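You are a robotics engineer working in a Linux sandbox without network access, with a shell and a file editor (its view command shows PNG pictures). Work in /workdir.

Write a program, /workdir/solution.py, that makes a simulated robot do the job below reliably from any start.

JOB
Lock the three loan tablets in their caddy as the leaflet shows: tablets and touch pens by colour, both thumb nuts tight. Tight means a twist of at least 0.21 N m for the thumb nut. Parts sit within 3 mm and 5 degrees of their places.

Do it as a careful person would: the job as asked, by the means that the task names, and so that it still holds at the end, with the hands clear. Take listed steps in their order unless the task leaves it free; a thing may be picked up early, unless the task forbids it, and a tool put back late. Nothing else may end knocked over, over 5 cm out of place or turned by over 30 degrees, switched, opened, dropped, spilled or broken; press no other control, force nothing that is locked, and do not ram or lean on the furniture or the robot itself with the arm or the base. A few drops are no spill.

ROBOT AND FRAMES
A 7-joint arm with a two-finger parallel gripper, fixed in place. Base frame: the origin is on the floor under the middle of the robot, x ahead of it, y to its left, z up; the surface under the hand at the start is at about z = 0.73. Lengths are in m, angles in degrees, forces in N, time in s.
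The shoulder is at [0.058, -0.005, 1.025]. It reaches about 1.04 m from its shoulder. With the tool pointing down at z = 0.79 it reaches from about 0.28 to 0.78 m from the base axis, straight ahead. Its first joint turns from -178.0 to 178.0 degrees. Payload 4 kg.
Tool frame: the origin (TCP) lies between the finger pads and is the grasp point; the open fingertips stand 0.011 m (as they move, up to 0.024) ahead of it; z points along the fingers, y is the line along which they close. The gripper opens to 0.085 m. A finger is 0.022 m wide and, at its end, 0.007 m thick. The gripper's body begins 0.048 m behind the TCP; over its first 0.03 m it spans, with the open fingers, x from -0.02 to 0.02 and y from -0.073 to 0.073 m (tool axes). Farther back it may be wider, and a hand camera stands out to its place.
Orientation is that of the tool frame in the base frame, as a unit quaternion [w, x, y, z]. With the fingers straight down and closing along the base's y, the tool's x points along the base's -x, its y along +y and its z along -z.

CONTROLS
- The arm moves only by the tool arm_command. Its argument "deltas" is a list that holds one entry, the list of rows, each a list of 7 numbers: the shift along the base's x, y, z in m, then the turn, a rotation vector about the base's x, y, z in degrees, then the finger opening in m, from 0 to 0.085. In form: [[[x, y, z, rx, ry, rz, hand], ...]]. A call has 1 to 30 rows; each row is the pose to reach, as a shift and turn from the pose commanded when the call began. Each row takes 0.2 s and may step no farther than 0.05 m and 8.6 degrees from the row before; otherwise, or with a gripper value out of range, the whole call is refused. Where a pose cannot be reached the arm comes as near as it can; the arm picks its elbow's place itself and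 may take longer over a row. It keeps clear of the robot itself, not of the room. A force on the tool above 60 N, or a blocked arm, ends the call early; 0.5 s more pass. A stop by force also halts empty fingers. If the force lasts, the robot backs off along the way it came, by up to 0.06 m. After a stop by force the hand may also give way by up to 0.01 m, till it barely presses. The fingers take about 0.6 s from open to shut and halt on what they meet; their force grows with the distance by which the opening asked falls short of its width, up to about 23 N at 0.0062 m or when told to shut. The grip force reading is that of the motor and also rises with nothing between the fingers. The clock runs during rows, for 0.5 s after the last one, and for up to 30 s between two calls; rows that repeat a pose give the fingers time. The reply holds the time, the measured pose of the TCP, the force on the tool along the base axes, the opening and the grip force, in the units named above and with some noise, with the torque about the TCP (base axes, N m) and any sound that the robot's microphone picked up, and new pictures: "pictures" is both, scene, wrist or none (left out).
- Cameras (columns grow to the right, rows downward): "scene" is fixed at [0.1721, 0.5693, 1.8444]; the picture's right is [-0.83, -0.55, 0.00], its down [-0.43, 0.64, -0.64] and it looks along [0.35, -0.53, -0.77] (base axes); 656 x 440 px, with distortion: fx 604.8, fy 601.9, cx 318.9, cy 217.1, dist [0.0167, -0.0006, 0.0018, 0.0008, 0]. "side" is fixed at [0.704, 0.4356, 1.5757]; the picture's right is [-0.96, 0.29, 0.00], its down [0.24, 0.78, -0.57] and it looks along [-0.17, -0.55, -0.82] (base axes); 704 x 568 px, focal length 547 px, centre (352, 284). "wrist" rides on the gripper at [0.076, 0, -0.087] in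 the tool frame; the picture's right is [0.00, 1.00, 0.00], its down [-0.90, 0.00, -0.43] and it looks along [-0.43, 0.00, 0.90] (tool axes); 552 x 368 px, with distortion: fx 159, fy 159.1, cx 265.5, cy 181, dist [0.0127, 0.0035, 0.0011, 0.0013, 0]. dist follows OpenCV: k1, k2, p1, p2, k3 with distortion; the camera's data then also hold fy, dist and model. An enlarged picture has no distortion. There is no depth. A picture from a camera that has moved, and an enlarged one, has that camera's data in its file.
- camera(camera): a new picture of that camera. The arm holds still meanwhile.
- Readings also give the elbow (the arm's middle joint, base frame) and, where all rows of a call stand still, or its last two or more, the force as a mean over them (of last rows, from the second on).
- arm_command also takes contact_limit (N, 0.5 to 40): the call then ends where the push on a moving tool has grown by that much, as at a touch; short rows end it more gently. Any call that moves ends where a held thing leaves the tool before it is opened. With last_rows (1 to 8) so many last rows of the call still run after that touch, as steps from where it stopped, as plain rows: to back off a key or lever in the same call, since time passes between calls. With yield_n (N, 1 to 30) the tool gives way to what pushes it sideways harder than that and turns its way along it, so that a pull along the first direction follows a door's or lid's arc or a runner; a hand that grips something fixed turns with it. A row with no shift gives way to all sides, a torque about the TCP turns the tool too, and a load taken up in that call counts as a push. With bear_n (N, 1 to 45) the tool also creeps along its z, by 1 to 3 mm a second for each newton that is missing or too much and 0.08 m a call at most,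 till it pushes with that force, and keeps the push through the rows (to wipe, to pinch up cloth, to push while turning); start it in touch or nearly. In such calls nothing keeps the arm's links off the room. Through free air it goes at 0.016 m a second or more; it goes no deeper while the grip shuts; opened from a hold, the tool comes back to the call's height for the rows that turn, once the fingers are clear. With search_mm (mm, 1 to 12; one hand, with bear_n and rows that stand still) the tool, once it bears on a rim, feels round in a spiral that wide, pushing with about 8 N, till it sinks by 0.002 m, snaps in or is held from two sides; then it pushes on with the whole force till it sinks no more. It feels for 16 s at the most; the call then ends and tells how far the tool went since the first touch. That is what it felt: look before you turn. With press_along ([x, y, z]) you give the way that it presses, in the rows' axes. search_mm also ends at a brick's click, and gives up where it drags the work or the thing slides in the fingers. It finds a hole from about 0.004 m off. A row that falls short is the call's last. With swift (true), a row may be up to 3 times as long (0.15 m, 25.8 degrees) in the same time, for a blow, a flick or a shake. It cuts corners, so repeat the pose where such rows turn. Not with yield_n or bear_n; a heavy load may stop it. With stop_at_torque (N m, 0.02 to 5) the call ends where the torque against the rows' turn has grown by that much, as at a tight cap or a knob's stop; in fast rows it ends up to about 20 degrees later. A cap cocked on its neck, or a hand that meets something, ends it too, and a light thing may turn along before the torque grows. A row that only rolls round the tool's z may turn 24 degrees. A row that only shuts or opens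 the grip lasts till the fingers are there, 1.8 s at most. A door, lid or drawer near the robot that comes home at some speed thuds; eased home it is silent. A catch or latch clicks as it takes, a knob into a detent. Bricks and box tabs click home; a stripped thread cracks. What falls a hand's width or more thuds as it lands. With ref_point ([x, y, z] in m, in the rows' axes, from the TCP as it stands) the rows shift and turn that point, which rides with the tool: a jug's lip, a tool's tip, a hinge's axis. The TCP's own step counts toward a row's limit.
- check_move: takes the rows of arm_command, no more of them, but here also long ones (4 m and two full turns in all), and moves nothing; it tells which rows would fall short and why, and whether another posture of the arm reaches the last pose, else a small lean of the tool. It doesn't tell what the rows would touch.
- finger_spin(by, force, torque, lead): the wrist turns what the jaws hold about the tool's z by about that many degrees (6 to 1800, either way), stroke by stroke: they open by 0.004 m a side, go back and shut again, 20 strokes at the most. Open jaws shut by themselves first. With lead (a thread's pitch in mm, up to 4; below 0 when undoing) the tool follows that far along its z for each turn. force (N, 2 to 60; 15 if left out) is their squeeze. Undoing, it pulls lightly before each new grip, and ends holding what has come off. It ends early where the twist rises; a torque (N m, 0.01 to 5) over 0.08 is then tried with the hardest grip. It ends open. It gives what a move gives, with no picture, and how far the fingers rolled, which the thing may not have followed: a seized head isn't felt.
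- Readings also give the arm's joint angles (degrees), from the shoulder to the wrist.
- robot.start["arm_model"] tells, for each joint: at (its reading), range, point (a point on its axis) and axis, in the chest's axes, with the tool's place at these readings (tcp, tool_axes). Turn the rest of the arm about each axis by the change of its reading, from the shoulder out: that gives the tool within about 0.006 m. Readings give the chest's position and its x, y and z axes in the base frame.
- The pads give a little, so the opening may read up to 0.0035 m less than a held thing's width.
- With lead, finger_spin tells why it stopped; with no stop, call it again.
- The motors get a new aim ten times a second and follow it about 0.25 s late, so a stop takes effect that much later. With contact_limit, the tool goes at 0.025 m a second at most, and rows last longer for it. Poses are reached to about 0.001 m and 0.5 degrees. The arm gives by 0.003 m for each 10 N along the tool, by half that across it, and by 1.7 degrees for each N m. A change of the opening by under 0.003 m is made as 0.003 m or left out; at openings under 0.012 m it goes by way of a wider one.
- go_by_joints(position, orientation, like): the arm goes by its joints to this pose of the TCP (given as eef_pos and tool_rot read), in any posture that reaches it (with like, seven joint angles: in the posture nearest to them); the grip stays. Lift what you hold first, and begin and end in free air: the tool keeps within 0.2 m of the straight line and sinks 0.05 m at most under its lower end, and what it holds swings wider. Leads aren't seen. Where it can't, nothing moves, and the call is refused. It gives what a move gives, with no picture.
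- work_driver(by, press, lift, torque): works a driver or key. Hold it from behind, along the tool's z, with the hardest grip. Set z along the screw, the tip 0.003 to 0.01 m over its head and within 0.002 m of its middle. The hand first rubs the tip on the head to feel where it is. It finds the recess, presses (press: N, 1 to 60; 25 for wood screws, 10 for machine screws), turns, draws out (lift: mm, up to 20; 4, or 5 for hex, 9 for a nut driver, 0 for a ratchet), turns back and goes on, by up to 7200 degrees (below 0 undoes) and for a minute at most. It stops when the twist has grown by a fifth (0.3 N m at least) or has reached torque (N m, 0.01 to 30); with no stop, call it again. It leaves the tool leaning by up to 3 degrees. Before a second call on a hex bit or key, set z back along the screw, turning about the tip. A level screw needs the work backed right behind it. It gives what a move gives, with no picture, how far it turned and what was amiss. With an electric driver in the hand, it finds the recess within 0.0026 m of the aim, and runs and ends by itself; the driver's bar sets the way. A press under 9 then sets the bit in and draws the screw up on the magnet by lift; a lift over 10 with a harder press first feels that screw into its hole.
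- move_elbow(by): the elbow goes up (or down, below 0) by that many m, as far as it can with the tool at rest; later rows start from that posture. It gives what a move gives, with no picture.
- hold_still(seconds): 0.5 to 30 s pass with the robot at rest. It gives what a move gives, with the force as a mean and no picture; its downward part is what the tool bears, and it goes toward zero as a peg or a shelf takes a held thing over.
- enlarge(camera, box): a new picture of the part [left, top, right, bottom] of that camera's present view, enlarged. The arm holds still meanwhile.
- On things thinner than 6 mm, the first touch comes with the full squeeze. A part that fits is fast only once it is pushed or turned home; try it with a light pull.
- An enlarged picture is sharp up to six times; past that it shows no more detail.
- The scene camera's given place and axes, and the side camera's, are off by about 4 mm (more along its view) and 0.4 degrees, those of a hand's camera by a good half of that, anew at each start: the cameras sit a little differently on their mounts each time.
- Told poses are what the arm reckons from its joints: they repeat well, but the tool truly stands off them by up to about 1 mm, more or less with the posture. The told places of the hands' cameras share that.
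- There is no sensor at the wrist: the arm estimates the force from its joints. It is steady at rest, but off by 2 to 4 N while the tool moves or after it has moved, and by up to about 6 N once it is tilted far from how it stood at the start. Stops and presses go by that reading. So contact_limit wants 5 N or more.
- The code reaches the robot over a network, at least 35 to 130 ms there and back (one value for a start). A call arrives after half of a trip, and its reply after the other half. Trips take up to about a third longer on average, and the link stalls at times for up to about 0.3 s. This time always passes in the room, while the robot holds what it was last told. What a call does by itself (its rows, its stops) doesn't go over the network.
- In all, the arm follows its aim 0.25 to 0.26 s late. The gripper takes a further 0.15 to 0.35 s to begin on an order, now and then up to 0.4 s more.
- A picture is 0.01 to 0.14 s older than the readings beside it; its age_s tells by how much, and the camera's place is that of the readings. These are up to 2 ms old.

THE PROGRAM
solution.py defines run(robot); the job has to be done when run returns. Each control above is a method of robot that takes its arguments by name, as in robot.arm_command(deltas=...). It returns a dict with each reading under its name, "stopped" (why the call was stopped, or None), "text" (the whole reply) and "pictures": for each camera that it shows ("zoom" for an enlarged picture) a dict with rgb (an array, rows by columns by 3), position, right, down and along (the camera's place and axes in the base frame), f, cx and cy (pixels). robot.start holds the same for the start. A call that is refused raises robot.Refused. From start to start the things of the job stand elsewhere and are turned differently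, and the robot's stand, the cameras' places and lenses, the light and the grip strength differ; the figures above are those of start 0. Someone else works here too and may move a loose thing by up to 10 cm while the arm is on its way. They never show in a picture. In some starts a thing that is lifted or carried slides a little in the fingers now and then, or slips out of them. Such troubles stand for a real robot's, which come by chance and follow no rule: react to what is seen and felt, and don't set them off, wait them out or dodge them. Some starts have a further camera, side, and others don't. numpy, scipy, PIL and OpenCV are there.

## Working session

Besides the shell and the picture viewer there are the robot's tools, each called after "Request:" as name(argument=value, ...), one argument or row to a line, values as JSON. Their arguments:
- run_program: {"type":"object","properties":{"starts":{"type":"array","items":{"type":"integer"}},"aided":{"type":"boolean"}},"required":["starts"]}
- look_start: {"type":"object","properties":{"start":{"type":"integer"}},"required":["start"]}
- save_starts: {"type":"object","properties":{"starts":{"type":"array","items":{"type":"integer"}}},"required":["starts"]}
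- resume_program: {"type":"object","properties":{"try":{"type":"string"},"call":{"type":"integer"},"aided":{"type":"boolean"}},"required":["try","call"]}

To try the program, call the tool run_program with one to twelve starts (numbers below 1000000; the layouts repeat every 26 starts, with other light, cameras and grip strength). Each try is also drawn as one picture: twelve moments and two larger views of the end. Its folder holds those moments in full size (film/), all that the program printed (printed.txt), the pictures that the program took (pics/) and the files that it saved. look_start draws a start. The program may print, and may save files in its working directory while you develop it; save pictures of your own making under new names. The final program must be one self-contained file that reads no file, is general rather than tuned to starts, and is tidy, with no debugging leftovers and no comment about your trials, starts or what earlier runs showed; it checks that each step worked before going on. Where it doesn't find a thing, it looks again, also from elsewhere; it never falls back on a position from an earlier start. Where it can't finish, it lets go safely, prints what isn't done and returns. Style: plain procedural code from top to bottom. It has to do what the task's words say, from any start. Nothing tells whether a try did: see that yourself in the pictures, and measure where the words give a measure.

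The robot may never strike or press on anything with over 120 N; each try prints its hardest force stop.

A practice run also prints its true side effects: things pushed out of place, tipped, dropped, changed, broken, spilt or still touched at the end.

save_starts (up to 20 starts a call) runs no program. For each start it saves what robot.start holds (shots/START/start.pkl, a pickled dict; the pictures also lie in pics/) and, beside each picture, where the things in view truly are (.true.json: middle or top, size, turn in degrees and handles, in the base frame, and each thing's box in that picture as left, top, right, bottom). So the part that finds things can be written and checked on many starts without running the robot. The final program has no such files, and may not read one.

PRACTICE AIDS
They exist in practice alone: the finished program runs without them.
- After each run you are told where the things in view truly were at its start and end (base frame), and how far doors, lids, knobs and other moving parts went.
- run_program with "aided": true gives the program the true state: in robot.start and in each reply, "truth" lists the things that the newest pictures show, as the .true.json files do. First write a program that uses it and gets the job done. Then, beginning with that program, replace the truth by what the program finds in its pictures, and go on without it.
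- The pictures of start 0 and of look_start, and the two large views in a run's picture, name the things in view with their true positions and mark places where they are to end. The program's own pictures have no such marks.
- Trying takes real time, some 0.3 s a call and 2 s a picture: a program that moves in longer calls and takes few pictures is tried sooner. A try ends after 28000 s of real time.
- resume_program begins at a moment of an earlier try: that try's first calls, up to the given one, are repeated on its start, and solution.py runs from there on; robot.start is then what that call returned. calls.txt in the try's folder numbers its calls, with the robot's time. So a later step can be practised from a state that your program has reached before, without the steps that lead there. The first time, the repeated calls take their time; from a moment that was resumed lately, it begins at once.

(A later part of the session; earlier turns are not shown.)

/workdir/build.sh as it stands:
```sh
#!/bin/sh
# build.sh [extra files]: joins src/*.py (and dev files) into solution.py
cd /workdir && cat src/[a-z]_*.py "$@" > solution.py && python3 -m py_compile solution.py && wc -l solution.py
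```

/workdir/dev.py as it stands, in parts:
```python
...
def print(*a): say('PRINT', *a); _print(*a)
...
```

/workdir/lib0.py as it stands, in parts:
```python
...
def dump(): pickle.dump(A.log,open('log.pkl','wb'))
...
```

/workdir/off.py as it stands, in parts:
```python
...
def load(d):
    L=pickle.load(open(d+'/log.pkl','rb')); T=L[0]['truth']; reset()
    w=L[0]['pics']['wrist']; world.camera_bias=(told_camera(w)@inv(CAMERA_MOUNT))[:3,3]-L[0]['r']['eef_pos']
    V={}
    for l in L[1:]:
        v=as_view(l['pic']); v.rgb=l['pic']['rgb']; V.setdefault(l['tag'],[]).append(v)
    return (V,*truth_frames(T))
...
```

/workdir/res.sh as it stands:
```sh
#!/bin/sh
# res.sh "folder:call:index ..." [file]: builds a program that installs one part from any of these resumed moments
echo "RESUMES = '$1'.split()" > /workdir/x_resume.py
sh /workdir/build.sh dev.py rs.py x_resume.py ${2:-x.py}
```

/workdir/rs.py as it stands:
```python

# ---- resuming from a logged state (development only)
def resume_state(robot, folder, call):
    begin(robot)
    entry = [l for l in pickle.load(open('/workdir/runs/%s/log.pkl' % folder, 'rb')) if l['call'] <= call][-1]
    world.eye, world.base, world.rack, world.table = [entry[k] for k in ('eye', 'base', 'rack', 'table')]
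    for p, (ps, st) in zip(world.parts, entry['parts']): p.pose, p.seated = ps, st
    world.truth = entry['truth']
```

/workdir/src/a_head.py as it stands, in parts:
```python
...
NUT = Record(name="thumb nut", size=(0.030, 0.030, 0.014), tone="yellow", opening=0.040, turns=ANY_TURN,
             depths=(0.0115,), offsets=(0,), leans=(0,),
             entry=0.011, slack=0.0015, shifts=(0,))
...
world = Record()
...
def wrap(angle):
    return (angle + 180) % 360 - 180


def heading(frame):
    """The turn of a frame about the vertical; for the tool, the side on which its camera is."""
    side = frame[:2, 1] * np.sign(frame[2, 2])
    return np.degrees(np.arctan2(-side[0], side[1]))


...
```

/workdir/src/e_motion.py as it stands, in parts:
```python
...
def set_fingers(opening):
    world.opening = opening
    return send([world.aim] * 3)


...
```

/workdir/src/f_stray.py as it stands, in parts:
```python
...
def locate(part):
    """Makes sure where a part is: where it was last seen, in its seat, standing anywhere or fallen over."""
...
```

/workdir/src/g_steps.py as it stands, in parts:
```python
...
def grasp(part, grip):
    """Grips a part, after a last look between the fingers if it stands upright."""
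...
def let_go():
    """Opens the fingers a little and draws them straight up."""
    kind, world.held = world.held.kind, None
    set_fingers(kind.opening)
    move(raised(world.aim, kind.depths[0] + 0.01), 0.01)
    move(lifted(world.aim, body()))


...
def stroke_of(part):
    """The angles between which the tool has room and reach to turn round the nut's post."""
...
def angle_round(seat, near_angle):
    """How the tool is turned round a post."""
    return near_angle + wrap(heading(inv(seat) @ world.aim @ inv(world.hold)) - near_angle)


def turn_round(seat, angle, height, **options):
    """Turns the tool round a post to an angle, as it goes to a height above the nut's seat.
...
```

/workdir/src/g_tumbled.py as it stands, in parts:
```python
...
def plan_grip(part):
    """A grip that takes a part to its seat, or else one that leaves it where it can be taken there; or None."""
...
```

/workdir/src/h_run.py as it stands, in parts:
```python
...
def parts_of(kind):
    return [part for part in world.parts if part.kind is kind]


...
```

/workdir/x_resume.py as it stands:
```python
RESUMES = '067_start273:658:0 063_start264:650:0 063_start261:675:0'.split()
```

```bash
cd /workdir; cat dev.py; cat cs.sh
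```

```text
# ---- development logging (not part of the final program)
import pickle, time, traceback
np.set_printoptions(precision=1, suppress=True, linewidth=200)
LOG = []
TRACK = 1
OUT = open('dev.txt', 'w')
def say(*a):
    OUT.write('%6.1f ' % getattr(world, 'clock', 0) + ' '.join(str(x) for x in a) + '\n'); OUT.flush()
def dif(a, b):
    d = inv(b) @ a; return np.r_[d[:3, 3] * 1000, np.degrees(np.arctan2(d[1, 0], d[0, 0]))]
NAMES = {'divider': 'divider', 'tablet': 'loan tablet', 'touch pen': 'touch pen', 'sleeve': 'spacer sleeve', 'lock bar': 'lock bar', 'thumb nut': 'thumb nut'}
def true_off(kind, frame):
    c = apply(frame, (0, 0, kind.size[2] / 2))
    ts = [t for t in world.truth or [] if t['name'] == NAMES[kind.name]]
    world.off = np.zeros(4)
    if not ts: return ''
    t = min(ts, key=lambda t: norm(t['centre'] - c))
    world.off = np.r_[(t['centre'] - c) @ frame[:3, :3] * 1000, t['tilt'] - np.degrees(np.arccos(min(1, frame[2, 2])))]
    return 'TRUE %s tilt %s' % ((t['centre'] - c) @ frame[:3, :3] * 1000, t['tilt'])
class Spy:
    def __init__(self, robot): self.robot, self.start, self.Refused, self.n = robot, robot.start, robot.Refused, 0
    def __getattr__(self, name):
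        def call(**kw):
            r = getattr(self.robot, name)(**kw); self.n += 1
            if 'clock' in r: world.clock = r['clock']; world.reply = r
            if 'joint angles' in r: world.joints = r['joint angles']
            if r.get('truth') and name in ('enlarge', 'camera'): world.truth = r['truth']
            if 'heard' in r.get('text', ''): say('   SOUND #%d' % self.n, [l for l in r['text'].split('\n') if 'heard' in l])
            if TRACK and r.get('truth') and getattr(world, 'held', None) is not None and not world.held.seated and name == 'arm_command':
                c = r
                world.truth = c['truth']; note(r)
                text = true_off(world.held.kind, world.tool @ inv(world.hold)); now = world.off
                if TRACK > 1 or norm(now - getattr(world, 'was', 0 * now)) > 1.9:
                    say('      SLID #%d' % self.n, world.held.kind.name, [f.name for f in traceback.extract_stack() if f.name not in ('outer', 'call', 'send', 'glide')][-3:], 'z %.0f' % (1000 * world.tool[2, 3]), text, r['ft_force'], r['finger_gap'])
                    world.was = now
            if getattr(world, 'held', None) is None: world.was = np.zeros(4)
            if name == 'enlarge': world.pic = r['pictures']['zoom']
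            if r.get('stopped') or 'search_mm' in kw:
                say('   #%d' % self.n, name, [l for l in r['text'].split('\n') if not l.startswith(('clock', 'eef', 'tool_rot', 'ft_', 'finger_', 'joint', 'elbow', 'chest', 'truth'))][:4])
            return r
        return call
def spy(name, after=None, before=None):
    inner = globals()[name]
    def outer(*a, **k):
        if before: before(*a, **k)
        t = time.process_time()
        r = inner(*a, **k)
        world.took = time.process_time() - t
        if after: after(r, *a, **k)
        return r
    globals()[name] = outer
def _view(v, box):
    v.n = len(LOG); v.rgb = world.pic['rgb']
    stack = [f.name for f in traceback.extract_stack() if f.name not in ('outer', '_view', 'take_view', 'base_view', 'run', '<genexpr>', '<module>')]
    LOG.append(dict(tag='/'.join(stack[-2:]), rgb=world.pic['rgb'], lens=v.lens, tool=v.tool, eye=world.eye.copy(), gap=world.gap, truth=world.truth, call=world.robot.n, fits=[],
                    base=None if world.base is None else world.base.copy(), rack=world.rack, table=world.table, hold=world.hold, held=None if world.held is None else [p is world.held for p in world.parts].index(True),
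                    parts=[(p.pose, p.seated) for p in world.parts]))
spy('enlarged_view', _view)
def _fit(r, view, outline, frame, spread, solids=(), reach=0):
    LOG[view.n]['fits'].append((r.share, outline.astype(np.float32), r.pose, None if r.edges is None else (r.edges.pixels.astype(np.float32), misfit(r.edges, r.pose).astype(np.float32))))
    LOG[view.n]['fits'] = sorted(LOG[view.n]['fits'], key=lambda f: -f[0])[:4]
spy('fit', _fit)
spy('fit_base', lambda r, view, base, *a: say('   v%d base' % view.n, dif(r.pose, base), '%.2f' % r.share) if len(a) == 1 else None)
def _part(r, view, part, frame, solids, *a):
    kind = part.kind
    if solids: say('   v%d' % view.n, kind.name, dif(r.pose, frame), '%.2f' % r.share, true_off(kind, r.pose))
spy('fit_part', _part)
def _cal(r):
    e = inv(CAMERA_MOUNT) @ world.eye; f = norm(e[:3, 2])
    say('calibrated', e[:3, 3] * 1000, np.round(Rotation.from_matrix(e[:3, :3] / [1, 1, f]).as_rotvec(degrees=True), 2).tolist(), 'f %.2f%% table %.1f' % (100 * f - 100, 1000 * (world.table - TABLE)), 'cpu %.1f' % world.took)
spy('calibrate', _cal)
spy('find_base', lambda r: say('base', world.base[:3, 3] * 1000, round(heading(world.base), 1), 'cpu %.1f' % world.took))
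spy('find_rack', lambda r: say('rack', world.rack[:3, 3] * 1000, round(heading(world.rack), 1), 'cpu %.1f' % world.took))
spy('spot_rack', lambda r, view: say('   v%d spot rack' % view.n, r is not None))
spy('spot_base', lambda r, view: say('   v%d spot base %.2f' % (view.n, r.share)))
spy('spot_loose', lambda r, view, part: say('   v%d spot' % view.n, part.kind.name, [(round(float(f.share), 2), (f.pose[:2, 3] * 1000).astype(int).tolist()) for f in r[:4]]))
spy('scoop', before=lambda part, g: say('  SCOOP', g.lean, g.opening, g.next.choice, g.next.start, 'ease %.1f' % g.ease))
spy('grasp', before=lambda part, g: say('  grip', g.choice, g.start, g.seat, 'ease %.1f' % g.ease))
def _press(r, part, slide, solids):
    world.pressed = (None if r is None else ((inv(world.rack) @ r)[:3, 3] * 1000, round(heading(r) - heading(world.rack)), np.round(57.3 * r[2, 0])), 'to', apply(inv(world.rack) @ slide(1), middle_of(part.kind, part.pose)) * 1000, round(heading(slide(1))))
spy('choose_press', _press)
spy('make_room', lambda r, part: say('  PRESS', *world.pressed, 'SLID TO', apply(inv(world.rack), middle_of(part.kind, part.pose)) * 1000, 'cpu %.1f' % world.took))
spy('fit_stray', lambda r, part, views, frame, *a: say('   v%d stray' % views[0].n, part.kind.name, apply(inv(world.rack), middle_of(part.kind, r.pose)) * 1000, 'axis', (inv(world.rack) @ r.pose)[:3, 2] * 57.3, '%.2f %.2f' % (r.share, r.support), true_off(part.kind, r.pose)) if a else None)
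spy('spot_stray', lambda r, part, views: say('   v%d spot stray' % views[0].n, [((apply(inv(world.rack), middle_of(part.kind, f.pose)) * 1000).astype(int).tolist(), round(float(f.support), 2)) for f in r[:3]], 'cpu %.1f' % world.took))
spy('install', before=lambda part: say('INSTALL', part.kind.name, part.colour, part.seat[:2, 3] * 1000, 'call', world.robot.n))
spy('grasp', lambda r, part, g: say('  taken gap', world.gap, 'hold', (world.hold - world.grip.hold)[:3, 3] * 1000, 'F', world.reply['finger_force'], 'call', world.robot.n))
spy('lower', lambda r, frame, step: say('   lowered, left %.1f' % (1000 * r), (inv(frame) @ world.tool @ inv(world.hold))[:2, 3] * 1000, 'F', world.reply['ft_force'], 'call', world.robot.n))
def _base(r, *a):
    if world.held is not None: say('   held', true_off(world.held.kind, world.tool @ inv(world.hold)), 'q', world.joints)
spy('track_base', _base)
spy('slot_in', lambda r, kind, seat: say('  slot_in', r, 'left %.1f' % (1000 * height_over(seat))))
spy('wiggle_down', lambda r, start, depth, *a: say('   wiggled, left %.1f' % (1000 * (world.tool[2, 3] - carry_to(start)[2, 3] + depth)), r, world.reply['ft_force']))
spy('square_up', lambda r, part, stand: say('  SQUARED', (world.hold - world.grip.hold)[:3, 3] * 1000, true_off(part.kind, world.tool @ inv(world.hold))))
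spy('pads_slip', lambda r, seat, *a: say('  SLIP', r))
def nut_truth(seat):
    T = world.reply.get('truth')
    if not T: return ''
    n = [t for t in T if t['name'] == 'thumb nut' and norm(t['centre'] - seat[:3, 3]) < 0.03]; b = [t for t in T if t['name'] == 'caddy base']
    return 'nut %s base %s' % ([(t['yaw'], t['centre'][2]) for t in n], [(t['centre'][:2], t['yaw']) for t in b])
spy('stroke_of', lambda r, part: say('  stroke', r))
_turn_round = turn_round
def turn_round(seat, *a, **k):
    try: return _turn_round(seat, *a, **k)
    except Setback:
        say('   TURN FAILED', (inv(seat) @ world.tool @ inv(world.hold))[:3, 3] * 1000, world.reply['ft_force'], world.reply['ft_torque'], world.gap, world.joints, world.reply['text'][-200:].replace('\\n', ' ')); raise
spy('turn_round', lambda r, seat, angle, height, **k: say('   turned to %.0f h %.1f' % (angle_round(seat, angle), 1000 * height), 'FIRED' if r else '-', round(float(k.get('stop_at_torque', 0)), 2), world.reply['ft_force'], world.gap, nut_truth(seat), 'q', np.round(world.joints).astype(int).tolist()) if world.opening == 0 else say('   back to %.0f' % angle_round(seat, angle), (inv(seat) @ world.tool @ inv(world.hold))[:3, 3] * 1000, world.reply['ft_force'], nut_truth(seat), 'q', np.round(world.joints).astype(int).tolist(), world.reply['elbow']))
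def stroke_end(): return getattr(world, 'ends', (0, 999))[1]
spy('stroke_of', lambda r, part: setattr(world, 'ends', r))
_move = move
def move(target, *a, **k):
    try: return _move(target, *a, **k)
    except Setback as e:
        say('   MOVE FAILED', e, 'off', (world.tool - target)[:3, 3] * 1000, turn_between(target, world.tool), 'q', world.joints, 'wanted', posture(target), 'F', world.reply['ft_force'], 'at', target[:3, 3] * 1000); raise
def _letgo():
    world.last = world.held
    world.truth = world.reply.get('truth')
    if world.held.seated: say('   before release', true_off(world.held.kind, world.base @ world.held.seat))
def _letgone(r):
    world.truth = world.reply.get('truth')
    if world.last.seated: say('   after release', true_off(world.last.kind, world.base @ world.last.seat))
spy('let_go', _letgone, _letgo)
spy('put_back', before=lambda part: say('  PUT BACK'))
_print = print
def print(*a): say('PRINT', *a); _print(*a)
_run = run
def run(robot):
    world.truth = robot.start.get('truth')
    try: _run(Spy(robot))
    except Exception: print(traceback.format_exc()[-900:])
    say('END'); pickle.dump(LOG, open('log.pkl', 'wb'))
#!/bin/sh
# cs.sh RUN START FROM_T TO_T : compact story of a run
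awk -v a=${3:-0} -v b=${4:-99999} '$1>=a && $1<=b' runs/0$1_start$2/dev.txt | grep -v "   v[0-9]* base\|spot \(sleeve\|thumb\|lock\)\|SLID #\|back to\|turned to\|wiggled\|held TRUE\|before release\|MOVE FAILED" | grep -v "v[0-9]* \(divider\|tablet\|touch pen\|sleeve\|lock bar\|thumb nut\) \[.*\] 0\.[0-5]" | sed 's/np.float64//g; s/0000000000[0-9]*//g; s/the commanded pose.*//; s/array//; s/  */ /g' | cut -c1-${5:-150}
```

Request:
resume_program(
  try="063_start264",
  call=650,
  aided=true,
)

```text
start 264: the program ran to its end; ended at 1854 s after 55 calls; force stops 0; side effects: none; picture: runs/080_start264/film.png
truly, at the start (base frame, m): caddy base middle [0.62, -0.118, 0.815], turned -88.0 degrees; loan tablet middle [0.605, 0.183, 0.803], turned -90.0 degrees; loan tablet middle [0.605, 0.215, 0.803], turned -90.0 degrees; loan tablet middle [0.605, 0.248, 0.803], turned -90.0 degrees; divider middle [0.605, 0.28, 0.776], turned -90.0 degrees; divider middle [0.605, 0.307, 0.776], turned -90.0 degrees; divider middle [0.605, 0.334, 0.776], turned -90.0 degrees; divider middle [0.605, 0.361, 0.776], turned -90.0 degrees; touch pen middle [0.63, 0.42, 0.789], turned -90.0 degrees; touch pen middle [0.67, 0.42, 0.789], turned -90.0 degrees; touch pen middle [0.71, 0.42, 0.789], turned -90.0 degrees; lock bar middle [0.612, 0.034, 0.736], turned 2.0 degrees; spacer sleeve middle [0.502, 0.077, 0.748], turned 164.0 degrees; spacer sleeve middle [0.55, 0.087, 0.748], turned 37.0 degrees; thumb nut middle [0.45, 0.079, 0.737], turned -114.0 degrees; thumb nut middle [0.437, 0.026, 0.737], turned 175.0 degrees
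truly, at the end (base frame, m): caddy base middle [0.617, -0.117, 0.815], turned -88.0 degrees; loan tablet middle [0.631, -0.117, 0.805], turned -88.0 degrees; loan tablet middle [0.632, -0.157, 0.805], turned -88.0 degrees; loan tablet middle [0.63, -0.077, 0.805], turned -88.0 degrees; divider middle [0.63, -0.097, 0.778], turned -88.0 degrees; divider middle [0.631, -0.137, 0.778], turned -88.0 degrees; divider middle [0.629, -0.057, 0.778], turned -88.0 degrees; divider middle [0.633, -0.177, 0.778], turned -88.0 degrees; touch pen middle [0.505, -0.16, 0.791], turned -121.0 degrees; touch pen middle [0.502, -0.08, 0.791], turned -133.0 degrees; touch pen middle [0.504, -0.12, 0.791], turned -119.0 degrees; lock bar middle [0.631, -0.116, 0.882], turned -89.0 degrees; spacer sleeve middle [0.628, -0.029, 0.858], turned 152.0 degrees; spacer sleeve middle [0.633, -0.205, 0.858], turned 9.0 degrees; thumb nut middle [0.629, -0.029, 0.895], turned -118.0 degrees; thumb nut middle [0.634, -0.205, 0.895], turned 169.0 degrees
nut: torque 0.21 true turn 0.0 ['fingers rolled: 2.0', 'stopped: the twist at the wrist rose to the torque asked for']
nut: torque 0.26 true turn 0.0 ['fingers rolled: 2.0', 'stopped: the twist at the wrist rose to the torque asked for']
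nut: torque 0.31 true turn -1.0 ['fingers rolled: 60.0']
nut: torque 0.21 true turn -1.0 ['fingers rolled: 2.0', 'stopped: the twist at the wrist rose to the torque asked for']
nut: torque 0.26 true turn -2.0 ['fingers rolled: 60.0']
nut: torque 0.31 true turn -2.0 ['fingers rolled: 1.0', 'stopped: the twist at the wrist rose to the torque asked for']
```

```bash
cd /workdir && cat src/e_motion.py && cat > x_curve.py <<'EOF'

def _run(robot):
    def when(spec):
        folder, call, _ = spec.split(':')
        return float(open('/workdir/runs/%s/calls.txt' % folder).read().split('\n')[int(call) - 1].split()[1])
    folder, call, index = min(RESUMES, key=lambda spec: abs(when(spec) - robot.start['clock'])).split(':')
    resume_state(robot, folder, int(call))
    for part in parts_of(NUT):
        part.rise = 0
        locate(part)
        grasp(part, plan_grip(part))
        seat = world.base @ part.seat
        start, end = stroke_of(part)
        def state():
            r = robot.hold_still(seconds=1.0)
            n = [t for t in robot.camera(camera='wrist')['truth'] if t['name'] == 'thumb nut' and norm(t['centre'] - seat[:3, 3]) < 0.03]
            return r['ft_torque'][2], n[0]['yaw'] if n else np.nan, r['finger_gap'], r['finger_force']
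        _, y0, _, force = state()
        a0 = angle_round(seat, end)
        print('nut', world.grip.choice, 'force', force, 'stroke', start, end, 'at', a0)
        top = min(start, a0 + 60)
        if top - a0 < 50:
            set_fingers(NUT.opening); turn_round(seat, start - 60, 0); set_fingers(0); a0 = start - 60; top = start
        turn_round(seat, top, 0.0002)
        print(' backed off', wrap(state()[1] - y0))
        set_fingers(NUT.opening); set_fingers(0)
        rows, a = [], top
        while a > end + 3 and len(rows) < 42:
            y = rows[-1][2] if rows else 99
            a -= 8 if y > 24 else 3
            turn_round(seat, a, 0)
            t, y, gap, _ = state()
            rows.append((a - top, t, wrap(y - y0), gap))
        print(' '.join('%.0f:%.2f/%.0f/%.1f' % (a, t, y, 1000 * g) for a, t, y, g in rows))
        let_go()
EOF
sh res.sh "067_start273:658:0 063_start264:650:0 063_start261:675:0" x_curve.py
```

```text
# ------------------------------------------------------------------------------------------ moving

def posture(tool):
    """The joint angles for a pose of the tool with the elbow on top, or None if it is out of easy reach."""
    wrist = apply(tool, (0, 0, -HAND))
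    span = norm(wrist - SHOULDER)
    if not 0.275 < span < 0.725 or radius(tool[:3, 3]) < 0.13:
        return None
    rise = np.arcsin((wrist[2] - SHOULDER[2]) / span)
    shoulder = 90 - np.degrees(rise + np.arccos((UPPER_ARM ** 2 + span ** 2 - FOREARM ** 2) / (2 * UPPER_ARM * span)))
    elbow = np.degrees(np.arccos((span ** 2 - UPPER_ARM ** 2 - FOREARM ** 2) / (2 * UPPER_ARM * FOREARM)))
    hand = pose(yaw=bearing(wrist), pitch=shoulder + elbow).T @ tool
    swivel, bend, roll = np.degrees([np.arctan2(-hand[1, 2], hand[0, 2]), np.arccos(hand[2, 2]),
                                     np.arctan2(hand[2, 1], hand[2, 0])])
    if abs(swivel) > 90:
        swivel, bend, roll = wrap(swivel + 180), -bend, wrap(roll + 180)
    if not -50 < bend < 110 or abs(roll) > 170:
        return None
    return [bearing(wrist), shoulder, 0.0, elbow, swivel, bend, roll]


def body(kind=None, hold=None):
    """Points of the gripper and of a part in it, by default the one that it holds, in the tool's frame."""
    if kind is None and world.held is None:
        return gripper_points(world.opening)
    if kind is None:
        kind, hold = world.held.kind, world.hold
    return np.vstack([gripper_points(kind.opening), corners(inv(hold), kind.size)])


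def headroom(tool):
    """How far the gripper and what it holds have to rise from a pose to pass over everything."""
    return CLEAR - apply(tool, body())[:, 2].min()


def lifted(tool, points):
    """The pose raised until the points pass over everything, leaned towards the robot if its reach asks for it."""
    placed_points = apply(tool, points)
    foot = placed_points[placed_points[:, 2] < placed_points[:, 2].min() + 0.001].mean(0)
    pivot = pose(*foot, bearing(foot))
    for lean in range(0, 31, 3):
        leaned = pivot @ pose(pitch=-lean) @ inv(pivot) @ tool
        leaned = raised(leaned, max(0, CLEAR - apply(leaned, points)[:, 2].min()))
        if posture(leaned) is not None:
            return leaned
    return raised(tool, max(0, CLEAR - foot[2]))


def room(tool):
    """How far, up to 0.02, the gripper keeps from the furniture in a pose; below nought if out of reach."""
    return -1.0 if posture(tool) is None else min(0.02, clearance(apply(tool, body()), furniture()))


def note(reply):
    """Keeps the readings of a reply."""
    world.tool = pose(*reply["eef_pos"])
    world.tool[:3, :3] = Rotation.from_quat(np.roll(reply["tool_rot"], -1)).as_matrix()
    world.gap = reply["finger_gap"]
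    return reply


def turn_between(start, end):
    """The rotation vector that turns one pose into another."""
    return Rotation.from_matrix(end[:3, :3] @ start[:3, :3].T).as_rotvec(degrees=True)


def blend(start, end, share):
    """The pose at some share of the straight way between two others."""
    frame = shifted(start, share * (end - start)[:3, 3])
    frame[:3, :3] = Rotation.from_rotvec(share * turn_between(start, end), degrees=True).as_matrix() @ start[:3, :3]
    return frame


def send(poses, bound=False, **options):
    """One call of the arm through these poses; tells why it was stopped, if it was.

    Half of a small miss is made up for in the next call, unless the tool is bound by something."""
    rows = [[*(frame - world.aim)[:3, 3], *turn_between(world.aim, frame), world.opening] for frame in poses]
    reply = note(world.robot.arm_command(deltas=[np.array(rows).tolist()], **options))
    bound = bound or world.held is not None and world.held.seated
    astray = reply["stopped"] or "bear_n" in options or not bound and norm((world.tool - poses[-1])[:3, 3]) > 0.005
    world.aim = world.tool if astray else blend(poses[-1], world.tool, 0 if bound else 0.5)
    return reply["stopped"]


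def glide(path, step, **options):
    """Takes the tool along a path, given as a function from 0 to 1, starting and ending softly."""
    samples = [path(share) for share in np.linspace(0, 1, 13)]
    rows = 1.6 * 12 * max(max(norm((end - start)[:3, 3]) / step, norm(turn_between(start, end)) / 7.5)
                          for start, end in pairwise(samples))
    calls = int(rows / 28) + 1
    shares = (1 - np.cos(np.linspace(0, np.pi, int(rows / calls) + 3)[1:])) / 2
    for call in range(calls):
        stopped = send([path((call + share) / calls) for share in (*shares, 1)], **options)
        if stopped:
            return stopped
    return None


def arc(start, end, inward=0.0):
    """The path between two poses round the robot, with the wrist turning the way that it can."""
    ends = [np.array([bearing(frame[:3, 3]), radius(frame[:3, 3]), frame[2, 3],
                      wrap(heading(frame) - bearing(frame[:3, 3]))]) for frame in (start, end)]
    attitudes = [pose(yaw=-heading(frame)) @ shifted(frame, -frame[:3, 3]) for frame in (start, end)]

    def path(share):
        angle, distance, height, turn = ends[0] + share * (ends[1] - ends[0])
        place = SHOULDER + (distance - inward * np.sin(np.pi * share)) * direction(angle)
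        return pose(*place[:2], height, angle + turn) @ blend(*attitudes, share)

    return path


def move(target, step=0.03, inward=0.0, **options):
    """Moves through free air."""
    for bulge in (inward, 0.0):
        stopped = glide(arc(world.aim, target, bulge), step, **options)
        if stopped:
            raise Setback(f"the arm was stopped on its way ({stopped})")
        if norm((world.tool - target)[:3, 3]) < 0.002 and norm(turn_between(world.tool, target)) < 1.5:
            return
    if norm((world.tool - target)[:3, 3]) > 0.005 or norm(turn_between(world.tool, target)) > 3:
        raise Setback("the arm fell short of its pose")


def best_leg(start, end):
    """The arc between two poses that bulges as gives it most room, and the least room on it."""
    legs = []
    for inward in (0, 0.04, 0.08, -0.04, 0.14, -0.1):
        path = arc(start, end, inward)
        legs.append(Record(end=end, inward=inward, room=min(room(path(share)) for share in np.linspace(0.1, 0.9, 9))))
    return max(legs, key=lambda leg: leg.room)


def travel(target):
    """Goes up, across above everything and down to a pose; upright on the way, if only that is in reach."""
    start, end = lifted(world.aim, body()), lifted(target, body())
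    legs = [best_leg(start, end)]
    if legs[0].room < 0:
        between = [lifted(pose(*frame[:3, 3]) @ tool_down(heading(frame)), body()) for frame in (start, end)]
        detour = [best_leg(*pair) for pair in pairwise([start, *between, end])]
        legs = detour if min(leg.room for leg in detour) > legs[0].room else legs
    if start[2, 3] > world.aim[2, 3] + 0.002:
        move(start)
    for leg in legs:
        move(leg.end, inward=leg.inward)
    if end[2, 3] > target[2, 3] + 0.0005:
        move(target, 0.02)


def set_fingers(opening):
    world.opening = opening
    return send([world.aim] * 3)


def high_pose(angle, distance, tilt):
    """A pose high over the table, in some direction from the shoulder."""
    return pose(*(SHOULDER + distance * direction(angle))[:2], 1.17) @ tool_down(angle, tilt)


def straighten_arm():
    """Brings the empty hand high up, with the elbow on top and the wrist in the middle of its range."""
    with suppress(Setback):
        move(raised(world.aim, max(0, min(1.1 - world.aim[2, 3], headroom(world.aim) + 0.06))))
    for limit, distance in ((60, 0.42), (40, 0.46), (20, 0.38)):
        target = high_pose(np.clip(bearing(world.tool[:3, 3]), -limit, limit), distance, 10)
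        orientation = np.roll(Rotation.from_matrix(target[:3, :3]).as_quat(), 1)
        try:
            note(world.robot.go_by_joints(position=target[:3, 3].tolist(), orientation=orientation.tolist(),
                                          like=posture(target)))
            world.aim = world.tool
            return
        except world.robot.Refused:
            with suppress(Setback):
                travel(target)


def look_at(point, yaw=None, tilt=10, height=1.06):
    """Takes the camera as nearly over a point as the arm can."""
    angle = bearing(point)
    turn = 0 if yaw is None else wrap(2 * (yaw - angle)) / 2
    if world.held is None:
        world.opening, tilts = WIDE, (tilt, -10, 0, 20, 30, 40)
    else:
        tilts = (np.degrees(np.arcsin(world.hold[2, 0])),)

    def cost(choice):
        back, slope, share = choice
        return 900 * abs(back) + abs(slope - tilt) - share * abs(turn)

    backs = (0, 0.03, 0.06, 0.1, 0.15, 0.2, -0.04, -0.08, -0.14)
    for back, slope, share in sorted(product(backs, tilts, (1, 0.5, 0)), key=cost):
        camera = pose(*(point - back * direction(angle))[:2], height)
        tool = camera @ tool_down(angle + share * turn, slope) @ pose(*-CAMERA_MOUNT[:3, 3])
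        tool = raised(tool, max(0, headroom(tool)))
        if room(tool) >= 0.02:
            return travel(tool)
    raise Setback("the camera cannot be brought over the place")


2301 solution.py
```

Request:
resume_program(
  try="063_start264",
  call=650,
  aided=true,
)

```text
start 264: the program ran to its end; ended at 2017 s after 285 calls; force stops 0; side effects: none; picture: runs/081_start264/film.png
truly, at the start (base frame, m): caddy base middle [0.62, -0.118, 0.815], turned -88.0 degrees; loan tablet middle [0.605, 0.183, 0.803], turned -90.0 degrees; loan tablet middle [0.605, 0.215, 0.803], turned -90.0 degrees; loan tablet middle [0.605, 0.248, 0.803], turned -90.0 degrees; divider middle [0.605, 0.28, 0.776], turned -90.0 degrees; divider middle [0.605, 0.307, 0.776], turned -90.0 degrees; divider middle [0.605, 0.334, 0.776], turned -90.0 degrees; divider middle [0.605, 0.361, 0.776], turned -90.0 degrees; touch pen middle [0.63, 0.42, 0.789], turned -90.0 degrees; touch pen middle [0.67, 0.42, 0.789], turned -90.0 degrees; touch pen middle [0.71, 0.42, 0.789], turned -90.0 degrees; lock bar middle [0.612, 0.034, 0.736], turned 2.0 degrees; spacer sleeve middle [0.502, 0.077, 0.748], turned 164.0 degrees; spacer sleeve middle [0.55, 0.087, 0.748], turned 37.0 degrees; thumb nut middle [0.45, 0.079, 0.737], turned -114.0 degrees; thumb nut middle [0.437, 0.026, 0.737], turned 175.0 degrees
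truly, at the end (base frame, m): caddy base middle [0.617, -0.117, 0.815], turned -88.0 degrees; loan tablet middle [0.631, -0.117, 0.805], turned -88.0 degrees; loan tablet middle [0.632, -0.157, 0.805], turned -88.0 degrees; loan tablet middle [0.63, -0.077, 0.805], turned -88.0 degrees; divider middle [0.63, -0.097, 0.778], turned -88.0 degrees; divider middle [0.631, -0.137, 0.778], turned -88.0 degrees; divider middle [0.629, -0.057, 0.778], turned -88.0 degrees; touch pen middle [0.505, -0.16, 0.791], turned -121.0 degrees; touch pen middle [0.502, -0.08, 0.791], turned -133.0 degrees; touch pen middle [0.504, -0.12, 0.791], turned -119.0 degrees; lock bar middle [0.631, -0.117, 0.882], turned -89.0 degrees; spacer sleeve middle [0.628, -0.029, 0.858], turned 152.0 degrees; spacer sleeve middle [0.633, -0.205, 0.858], turned 9.0 degrees; thumb nut middle [0.629, -0.029, 0.895], turned -121.0 degrees; thumb nut middle [0.634, -0.205, 0.895], turned 168.0 degrees; leaflet middle [0.879, 0.05, 0.943], turned -90.0 degrees
nut (0, 0.0115, 0, 0) force 21.9 stroke 95 -65 at 15.159249437310507
 backed off 41.0
-8:0.08/33/29.1 -16:0.08/25/29.1 -24:0.10/17/28.9 -27:0.10/14/28.9 -30:0.04/12/28.9 -33:-0.04/9/28.9 -36:0.06/7/28.9 -39:0.07/5/29.1 -42:0.07/3/29.1 -45:0.03/2/29.6 -48:0.13/2/29.6 -51:0.16/2/29.9 -54:0.15/2/29.9 -57:0.05/2/29.9 -60:0.00/2/29.9 -63:-0.09/2/29.6 -66:-0.14/2/29.6 -69:-0.02/2/29.1 -72:-0.02/1/29.1 -75:0.05/0/29.1 -78:-0.02/0/29.6 -81:0.17/0/29.6 -84:0.06/0/29.9 -87:0.02/0/29.9 -90:-0.05/0/29.9 -93:-0.05/0/29.6 -96:-0.10/0/29.6 -99:-0.18/0/29.1 -102:-0.02/-1/29.1 -105:-0.02/-1/29.1 -108:0.11/-1/29.6 -111:0.10/-2/29.6 -114:0.14/-2/29.9 -117:0.08/-2/29.9 -120:0.05/-2/29.9 -123:0.11/-2/29.9 -126:0.02/-2/29.6 -129:0.00/-2/29.6 -132:-0.11/-2/29.1 -135:0.05/-2/28.9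 -138:0.13/-3/29.1
nut (0, 0.0115, 0, 0) force 21.2 stroke 110 -50 at 30.04393381621054
 backed off 42.0
-8:-0.08/35/28.9 -16:-0.03/26/28.9 -24:-0.07/19/28.9 -27:-0.01/16/28.9 -30:0.08/13/28.9 -33:0.06/10/28.9 -36:0.13/7/28.9 -39:0.04/5/28.9 -42:0.13/2/29.1 -45:-0.01/0/29.1 -48:0.07/-1/29.1 -51:0.08/-1/29.6 -54:0.00/-2/29.6 -57:-0.08/-2/29.9 -60:0.13/-2/29.9 -63:0.04/-2/29.9 -66:-0.03/-2/29.6 -69:0.04/-2/29.6 -72:-0.07/-2/29.1 -75:0.04/-2/28.9 -78:0.12/-2/29.1 -81:0.12/-3/29.6 -84:-0.03/-3/29.6 -87:0.15/-3/29.9 -90:0.20/-3/29.9 -93:-0.08/-3/29.9 -96:-0.17/-3/29.9 -99:-0.14/-3/29.6 -102:-0.17/-3/29.1 -105:0.03/-3/29.1 -108:0.23/-4/29.1 -111:0.24/-4/29.1 -114:0.03/-4/29.6 -117:0.02/-4/29.6 -120:0.04/-5/29.9 -123:-0.06/-5/29.9 -126:0.04/-5/29.9 -129:-0.09/-5/29.6 -132:-0.03/-5/29.6 -135:0.08/-5/29.1 -138:0.02/-5/28.9
```

```bash
cd /workdir && for d in runs/06[37]_start* runs/07[45]_start*; do echo "$d $(grep 'taken gap' $d/dev.txt | tail -1 | sed 's/.*F //') $(grep '  grip' $d/dev.txt | tail -2 | awk '{print $3}' | tr '\n' ' ') last $(wc -l < $d/calls.txt) fired $(grep -c FIRED $d/dev.txt) slip $(grep -c 'SLIP True' $d/dev.txt)"; done | sort -k2 -n
```

```text
runs/067_start278 19.4 call 994 (0, (0,  last 1029 fired 0 slip 1
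runs/063_start261 20.1 call 566 (32, (8,  last 675 fired 3 slip 1
runs/067_start273 20.4 call 543 (0, (0,  last 658 fired 1 slip 2
runs/063_start266 21.3 call 499 (0, (0,  last 625 fired 3 slip 2
runs/063_start267 21.5 call 128 (8, (8,  last 527 fired 0 slip 0
runs/067_start272 21.5 call 525 (0, (-8,  last 640 fired 0 slip 2
runs/063_start264 21.6 call 532 (0, (0,  last 650 fired 3 slip 1
runs/063_start271 21.6 call 590 (-8, (0,  last 715 fired 3 slip 2
runs/067_start277 23.9 call 500 (0, (0,  last 615 fired 1 slip 2
runs/075_start297 23.9 call 531 (-8, (0,  last 656 fired 1 slip 2
runs/063_start268 24.1 call 513 (0, (0,  last 653 fired 6 slip 2
runs/075_start306 24.6 call 502 (0, (0,  last 629 fired 0 slip 2
runs/074_start284 26.6 call 633 (0, (-16,  last 748 fired 1 slip 2
runs/075_start302 26.8 call 603 (0, (0,  last 722 fired 3 slip 1
runs/074_start292 27.4 call 556 (0, (0,  last 678 fired 7 slip 1
runs/067_start275 27.7 call 175 (8, (16,  last 304 fired 0 slip 0
runs/067_start282 27.9 call 683 (24, (0,  last 810 fired 5 slip 1
runs/075_start303 28.2 call 513 (0, (0,  last 628 fired 5 slip 2
runs/074_start290 28.4 call 489 (0, (0,  last 604 fired 0 slip 2
runs/074_start295 28.7 call 542 (0, (0,  last 657 fired 1 slip 2
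runs/074_start294 29.0 call 745 (0, (8,  last 755 fired 2 slip 1
runs/067_start274 29.3 call 493 (0, (0,  last 611 fired 6 slip 0
runs/067_start276 29.3 call 514 (0, (0,  last 640 fired 5 slip 2
runs/063_start265 29.6 call 740 (16, (8,  last 747 fired 5 slip 2
runs/074_start289 30.0 call 516 (0, (-8,  last 633 fired 7 slip 0
runs/063_start263 30.7 call 508 (0, (-8,  last 623 fired 3 slip 1
runs/063_start262 30.9 call 495 (0, (-8,  last 616 fired 7 slip 0
runs/063_start270 30.9 call 547 (0, (8,  last 640 fired 4 slip 1
runs/075_start305 30.9 call 515 (0, (0,  last 633 fired 4 slip 1
runs/074_start291 31.0 call 481 (0, (0,  last 603 fired 8 slip 0
runs/067_start280 32.2 call 492 (0, (0,  last 611 fired 4 slip 1
runs/067_start283 32.3 call 729 (8, (8,  last 862 fired 5 slip 1
runs/074_start287 32.5 call 532 (32, (8,  last 648 fired 2 slip 1
runs/067_start281 33.1 call 594 (0, (0,  last 713 fired 3 slip 1
runs/075_start301 33.7 call 619 (16, (0,  last 736 fired 3 slip 1
runs/075_start307 33.9 call 506 (0, (0,  last 621 fired 2 slip 2
runs/075_start300 34.1 call 544 (0, (0,  last 667 fired 6 slip 1
runs/075_start304 35.2 call 508 (16, (0,  last 625 fired 4 slip 1
runs/074_start288 36.0 call 506 (0, (-8,  last 633 fired 2 slip 2
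runs/075_start298 37.7 call 536 (0, (-8,  last 655 fired 4 slip 0
runs/074_start286 37.8 call 587 (8, (0,  last 705 fired 4 slip 1
runs/063_start269 38.4 call 497 (0, (0,  last 615 fired 6 slip 1
runs/075_start299 40.4 call 513 (0, (0,  last 630 fired 6 slip 0
runs/067_start279 41.7 call 485 (0, (0,  last 602 fired 5 slip 0
runs/074_start285 41.8 call 487 (0, (0,  last 602 fired 2 slip 2
runs/063_start260 41.9 call 513 (8, (0,  last 632 fired 5 slip 0
runs/074_start293 44.0 call 509 (16, (0,  last 642 fired 2 slip 1
runs/075_start296 45.2 call 495 (8, (0,  last 614 fired 4 slip 0
```

```bash
cd /workdir && for d in 075_start296 075_start299 074_start291 074_start289; do echo "== $d"; awk '/INSTALL thumb/{n=0; print "--"} /turned to/{n++; if ($0 ~ /FIRED/ || $7<0.3) printf "%s:%s/%s/%s/%s ", n, $4, $6, $7, $8} /SLIP/{printf "[%s] ", $3} END{print ""}' runs/$d/dev.txt | cut -c1-900; done; grep -m3 "turned to" runs/075_start296/dev.txt
```

```text
== 075_start296
--
1:-65/6.7/-/0.34 2:-65/6.2/-/0.34 3:-65/5.7/-/0.34 4:-65/5.2/-/0.34 5:-65/4.7/-/0.34 6:-65/4.2/-/0.34 7:-65/3.7/-/0.34 8:-65/3.2/-/0.34 9:-65/2.7/-/0.34 10:-65/2.2/-/0.34 11:-65/1.7/-/0.34 12:-65/1.2/-/0.34 13:-65/0.7/-/0.34 14:-65/0.2/-/0.34 15:-65/0.0/-/0.34 16:74/0.0/-/0.0 17:68/0.0/-/0.0 18:62/0.0/-/0.0 19:56/0.0/-/0.0 20:50/0.0/-/0.0 21:44/0.0/-/0.0 22:38/0.0/-/0.0 [False] 23:6/0.0/FIRED/0.34 24:62/0.0/FIRED/0.34 --
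1:-50/6.7/-/0.28 2:-50/6.2/-/0.28 3:-50/5.6/-/0.28 4:-50/5.1/-/0.28 5:-50/4.5/-/0.28 6:-50/3.9/-/0.28 7:-50/3.4/-/0.28 8:-50/2.8/-/0.28 9:-50/2.3/-/0.28 10:-50/1.7/-/0.28 11:-50/1.2/-/0.28 12:-50/0.6/-/0.28 13:-50/0.1/-/0.28 14:-50/0.0/-/0.28 15:104/0.0/-/0.0 16:98/0.0/-/0.0 17:92/0.0/-/0.0 18:86/0.0/-/0.0 19:80/0.0/-/0.0 20:74/0.0/-/0.0 21:68/0.0/-/0.0 [False] 22:68/0.0/FIRED/0.28 23:109/0.0/FIRED/0.28 
== 075_start299
--
1:-65/6.7/-/0.28 2:-65/6.2/-/0.28 3:-65/5.6/-/0.28 4:-65/5.1/-/0.28 5:-65/4.5/-/0.28 6:-65/3.9/-/0.28 7:-65/3.4/-/0.28 8:-65/2.8/-/0.28 9:-65/2.3/-/0.28 10:-65/1.7/-/0.28 11:-65/1.2/-/0.28 12:71/0.6/FIRED/0.28 13:-65/0.5/-/0.28 14:-65/0.0/-/0.28 15:89/0.0/-/0.0 16:83/0.0/-/0.0 17:77/0.0/-/0.0 18:71/0.0/-/0.0 19:65/0.0/-/0.0 20:59/0.0/-/0.0 21:53/0.0/-/0.0 [False] 22:-56/0.0/FIRED/0.28 23:90/0.0/FIRED/0.28 --
1:-50/6.7/-/0.28 2:56/6.2/FIRED/0.28 3:-50/6.0/-/0.38 4:-50/5.4/-/0.38 5:-50/4.9/-/0.38 6:-50/4.3/-/0.38 7:-50/3.8/-/0.38 8:-50/3.2/-/0.38 9:-50/2.6/-/0.38 10:-50/2.1/-/0.38 11:-50/1.5/-/0.38 12:-50/1.0/-/0.38 13:-50/0.4/-/0.38 14:-50/0.0/-/0.38 15:104/0.0/-/0.0 16:98/0.0/-/0.0 17:92/0.0/-/0.0 18:86/0.0/-/0.0 19:80/0.0/-/0.0 20:74/0.0/-/0.0 21:68/0.0/-/0.0 [False] 22:-12/0.0/FIRED/0.38 23:107/0.0/FIRED/0.38 
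== 074_start291
--
1:-65/6.7/-/0.28 2:-65/6.2/-/0.28 3:34/5.6/FIRED/0.28 4:-65/5.4/-/0.38 5:-65/4.8/-/0.38 6:-65/4.3/-/0.38 7:-65/3.7/-/0.38 8:-65/3.2/-/0.38 9:-65/2.6/-/0.38 10:-65/2.1/-/0.38 11:-65/1.5/-/0.38 12:-65/1.0/-/0.38 13:-65/0.4/-/0.38 14:-65/0.0/-/0.38 15:89/0.0/-/0.0 16:83/0.0/-/0.0 17:77/0.0/-/0.0 18:71/0.0/-/0.0 19:65/0.0/-/0.0 20:59/0.0/-/0.0 21:53/0.0/-/0.0 [False] 22:-28/0.0/FIRED/0.38 23:93/0.0/FIRED/0.38 --
1:-50/6.7/-/0.28 2:-50/6.2/-/0.28 3:-50/5.6/-/0.28 4:-50/5.1/-/0.28 5:-47/4.5/FIRED/0.28 6:-50/4.0/-/0.38 7:33/3.4/FIRED/0.38 8:-50/3.1/-/0.48 9:-50/2.6/-/0.48 10:-50/2.0/-/0.48 11:-50/1.5/-/0.48 12:-50/0.9/-/0.48 13:-50/0.4/-/0.48 14:-50/0.0/-/0.48 15:104/0.0/-/0.0 16:98/0.0/-/0.0 17:92/0.0/-/0.0 18:86/0.0/-/0.0 19:80/0.0/-/0.0 20:74/0.0/-/0.0 21:68/0.0/-/0.0 [False] 22:-4/0.0/FIRED/0.48 23:16/0.0/FIRED/0.48 24:107/0.0/FIRED/0.48 
== 074_start289
--
1:130/6.7/-/0.28 2:130/6.2/-/0.28 3:130/5.6/-/0.28 4:130/5.1/-/0.28 5:130/4.5/-/0.28 6:130/3.9/-/0.28 7:130/3.4/-/0.28 8:275/2.8/FIRED/0.28 9:130/2.8/-/0.38 10:130/2.2/-/0.38 11:130/1.7/-/0.38 12:130/1.1/-/0.38 13:130/0.6/-/0.38 14:193/0.0/FIRED/0.38 15:130/0.0/-/0.38 16:284/0.0/-/0.0 17:278/0.0/-/0.0 18:272/0.0/-/0.0 19:266/0.0/-/0.0 20:260/0.0/-/0.0 21:254/0.0/-/0.0 22:248/0.0/-/0.0 [False] 23:214/0.0/FIRED/0.38 24:275/0.0/FIRED/0.38 --
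1:115/6.7/-/0.34 2:115/6.2/-/0.34 3:115/5.6/-/0.34 4:115/5.1/-/0.34 5:115/4.5/-/0.34 6:115/3.9/-/0.34 7:115/3.4/-/0.34 8:115/2.8/-/0.34 9:115/2.3/-/0.34 10:115/1.7/-/0.34 11:115/1.2/-/0.34 12:115/0.6/-/0.34 13:196/0.1/FIRED/0.34 14:115/0.0/-/0.34 15:269/0.0/-/0.0 16:263/0.0/-/0.0 17:257/0.0/-/0.0 18:251/0.0/-/0.0 19:245/0.0/-/0.0 20:239/0.0/-/0.0 21:233/0.0/-/0.0 [False] 22:167/0.0/FIRED/0.34 23:268/0.0/FIRED/0.34 
 946.7    turned to -65 h 6.7 - 0.34 [-0.8, 1.2, 1.3] 0.0296  q [22, 57, 17, 37, -8, 82, -54]
 967.3    turned to -65 h 6.2 - 0.34 [-3.0, -2.0, 2.0] 0.03  q [22, 57, 16, 38, -7, 82, -54]
 987.8    turned to -65 h 5.7 - 0.34 [-5.0, -1.3, 1.7] 0.0296  q [22, 57, 15, 38, -6, 81, -54]
```

```bash
cd /workdir && cat > x_curve.py <<'EOF'

def _run(robot):
    def when(spec):
        folder, call, _ = spec.split(':')
        return float(open('/workdir/runs/%s/calls.txt' % folder).read().split('\n')[int(call) - 1].split()[1])
    folder, call, index = min(RESUMES, key=lambda spec: abs(when(spec) - robot.start['clock'])).split(':')
    resume_state(robot, folder, int(call))
    out = []
    for part in parts_of(NUT):
        part.rise = 0
        locate(part)
        grasp(part, plan_grip(part))
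        seat = world.base @ part.seat
        start, end = stroke_of(part)
        def yaw():
            n = [t for t in robot.camera(camera='wrist')['truth'] if t['name'] == 'thumb nut' and norm(t['centre'] - seat[:3, 3]) < 0.03]
            return n[0]['yaw'] if n else np.nan
        y0 = yaw()
        set_fingers(NUT.opening); turn_round(seat, start - 50, 0); set_fingers(0)
        turn_round(seat, start, 0.0002)
        print('nut', world.grip.choice, 'force', world.reply['finger_force'], 'backed off', wrap(yaw() - y0), world.reply['tool_rot'])
        set_fingers(NUT.opening); set_fingers(0)
        rows, a = [], start
        while a > end + 3 and len(rows) < 60:
            y = rows[-1][2] if rows else 99
            a -= 5 if y > 24 else 2
            turn_round(seat, a, 0)
            r = world.reply
            lag = wrap(heading(world.tool) - heading(world.aim))
            rows.append((a - start, r['ft_torque'][2], wrap(yaw() - y0), r['finger_gap'], lag))
        out.append(rows)
        let_go()
    pickle.dump(out, open('curve.pkl', 'wb'))
EOF
sh res.sh "067_start273:658:0 063_start264:650:0 063_start261:675:0 067_start279:602:0" x_curve.py
cat > pc.py <<'EOF'
import pickle, sys, numpy as np, cv2, glob
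out = pickle.load(open(glob.glob('runs/%s_start*/curve.pkl' % sys.argv[1])[0], 'rb'))
for rows in out:
    print(' '.join('%.0f:%.0f/%.2f/%.2f/%.1f' % (r[0], r[2], r[1], r[4], 1000 * r[3]) for r in rows)); print()
EOF
```

```text
2299 solution.py
```

Request:
resume_program(
  try="067_start279",
  call=602,
  aided=true,
)

```text
start 279: the program ran to its end; ended at 1838 s after 281 calls; force stops 0; side effects: none; picture: runs/082_start279/film.png
truly, at the start (base frame, m): caddy base middle [0.629, -0.184, 0.815], turned -90.0 degrees; loan tablet middle [0.655, 0.133, 0.803], turned -90.0 degrees; loan tablet middle [0.655, 0.165, 0.803], turned -90.0 degrees; loan tablet middle [0.655, 0.198, 0.803], turned -90.0 degrees; divider middle [0.655, 0.23, 0.776], turned -90.0 degrees; divider middle [0.655, 0.257, 0.776], turned -90.0 degrees; divider middle [0.655, 0.284, 0.776], turned -90.0 degrees; divider middle [0.655, 0.311, 0.776], turned -90.0 degrees; touch pen middle [0.68, 0.37, 0.789], turned -90.0 degrees; touch pen middle [0.72, 0.37, 0.789], turned -90.0 degrees; touch pen middle [0.76, 0.37, 0.789], turned -90.0 degrees; lock bar middle [0.683, -0.012, 0.736], turned -169.0 degrees; spacer sleeve middle [0.573, 0.073, 0.748], turned 163.0 degrees; spacer sleeve middle [0.413, 0.128, 0.748], turned -74.0 degrees; thumb nut middle [0.485, -0.033, 0.737], turned -138.0 degrees; thumb nut middle [0.504, 0.04, 0.737], turned -71.0 degrees
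truly, at the end (base frame, m): caddy base middle [0.629, -0.185, 0.815], turned -90.0 degrees; loan tablet middle [0.644, -0.185, 0.805], turned -90.0 degrees; loan tablet middle [0.643, -0.224, 0.805], turned -90.0 degrees; loan tablet middle [0.643, -0.145, 0.805], turned -90.0 degrees; divider middle [0.643, -0.164, 0.778], turned -90.0 degrees; divider middle [0.643, -0.204, 0.778], turned -90.0 degrees; divider middle [0.643, -0.124, 0.778], turned -90.0 degrees; divider middle [0.643, -0.244, 0.778], turned -90.0 degrees; touch pen middle [0.516, -0.224, 0.791], turned -120.0 degrees; touch pen middle [0.516, -0.144, 0.791], turned -135.0 degrees; touch pen middle [0.516, -0.184, 0.791], turned -120.0 degrees; lock bar middle [0.643, -0.184, 0.882], turned 90.0 degrees; spacer sleeve middle [0.643, -0.273, 0.858], turned 124.0 degrees; spacer sleeve middle [0.644, -0.097, 0.858], turned -104.0 degrees; thumb nut middle [0.644, -0.097, 0.895], turned -155.0 degrees; thumb nut middle [0.643, -0.273, 0.895], turned -104.0 degrees
nut (0, 0.0115, 0, 0) force 41.9 backed off 41.0 [-0.002, 0.768, 0.641, 0.0]
nut (0, 0.0115, 0, 0) force 41.9 backed off 43.0 [0.0, 0.677, 0.736, -0.002]
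```

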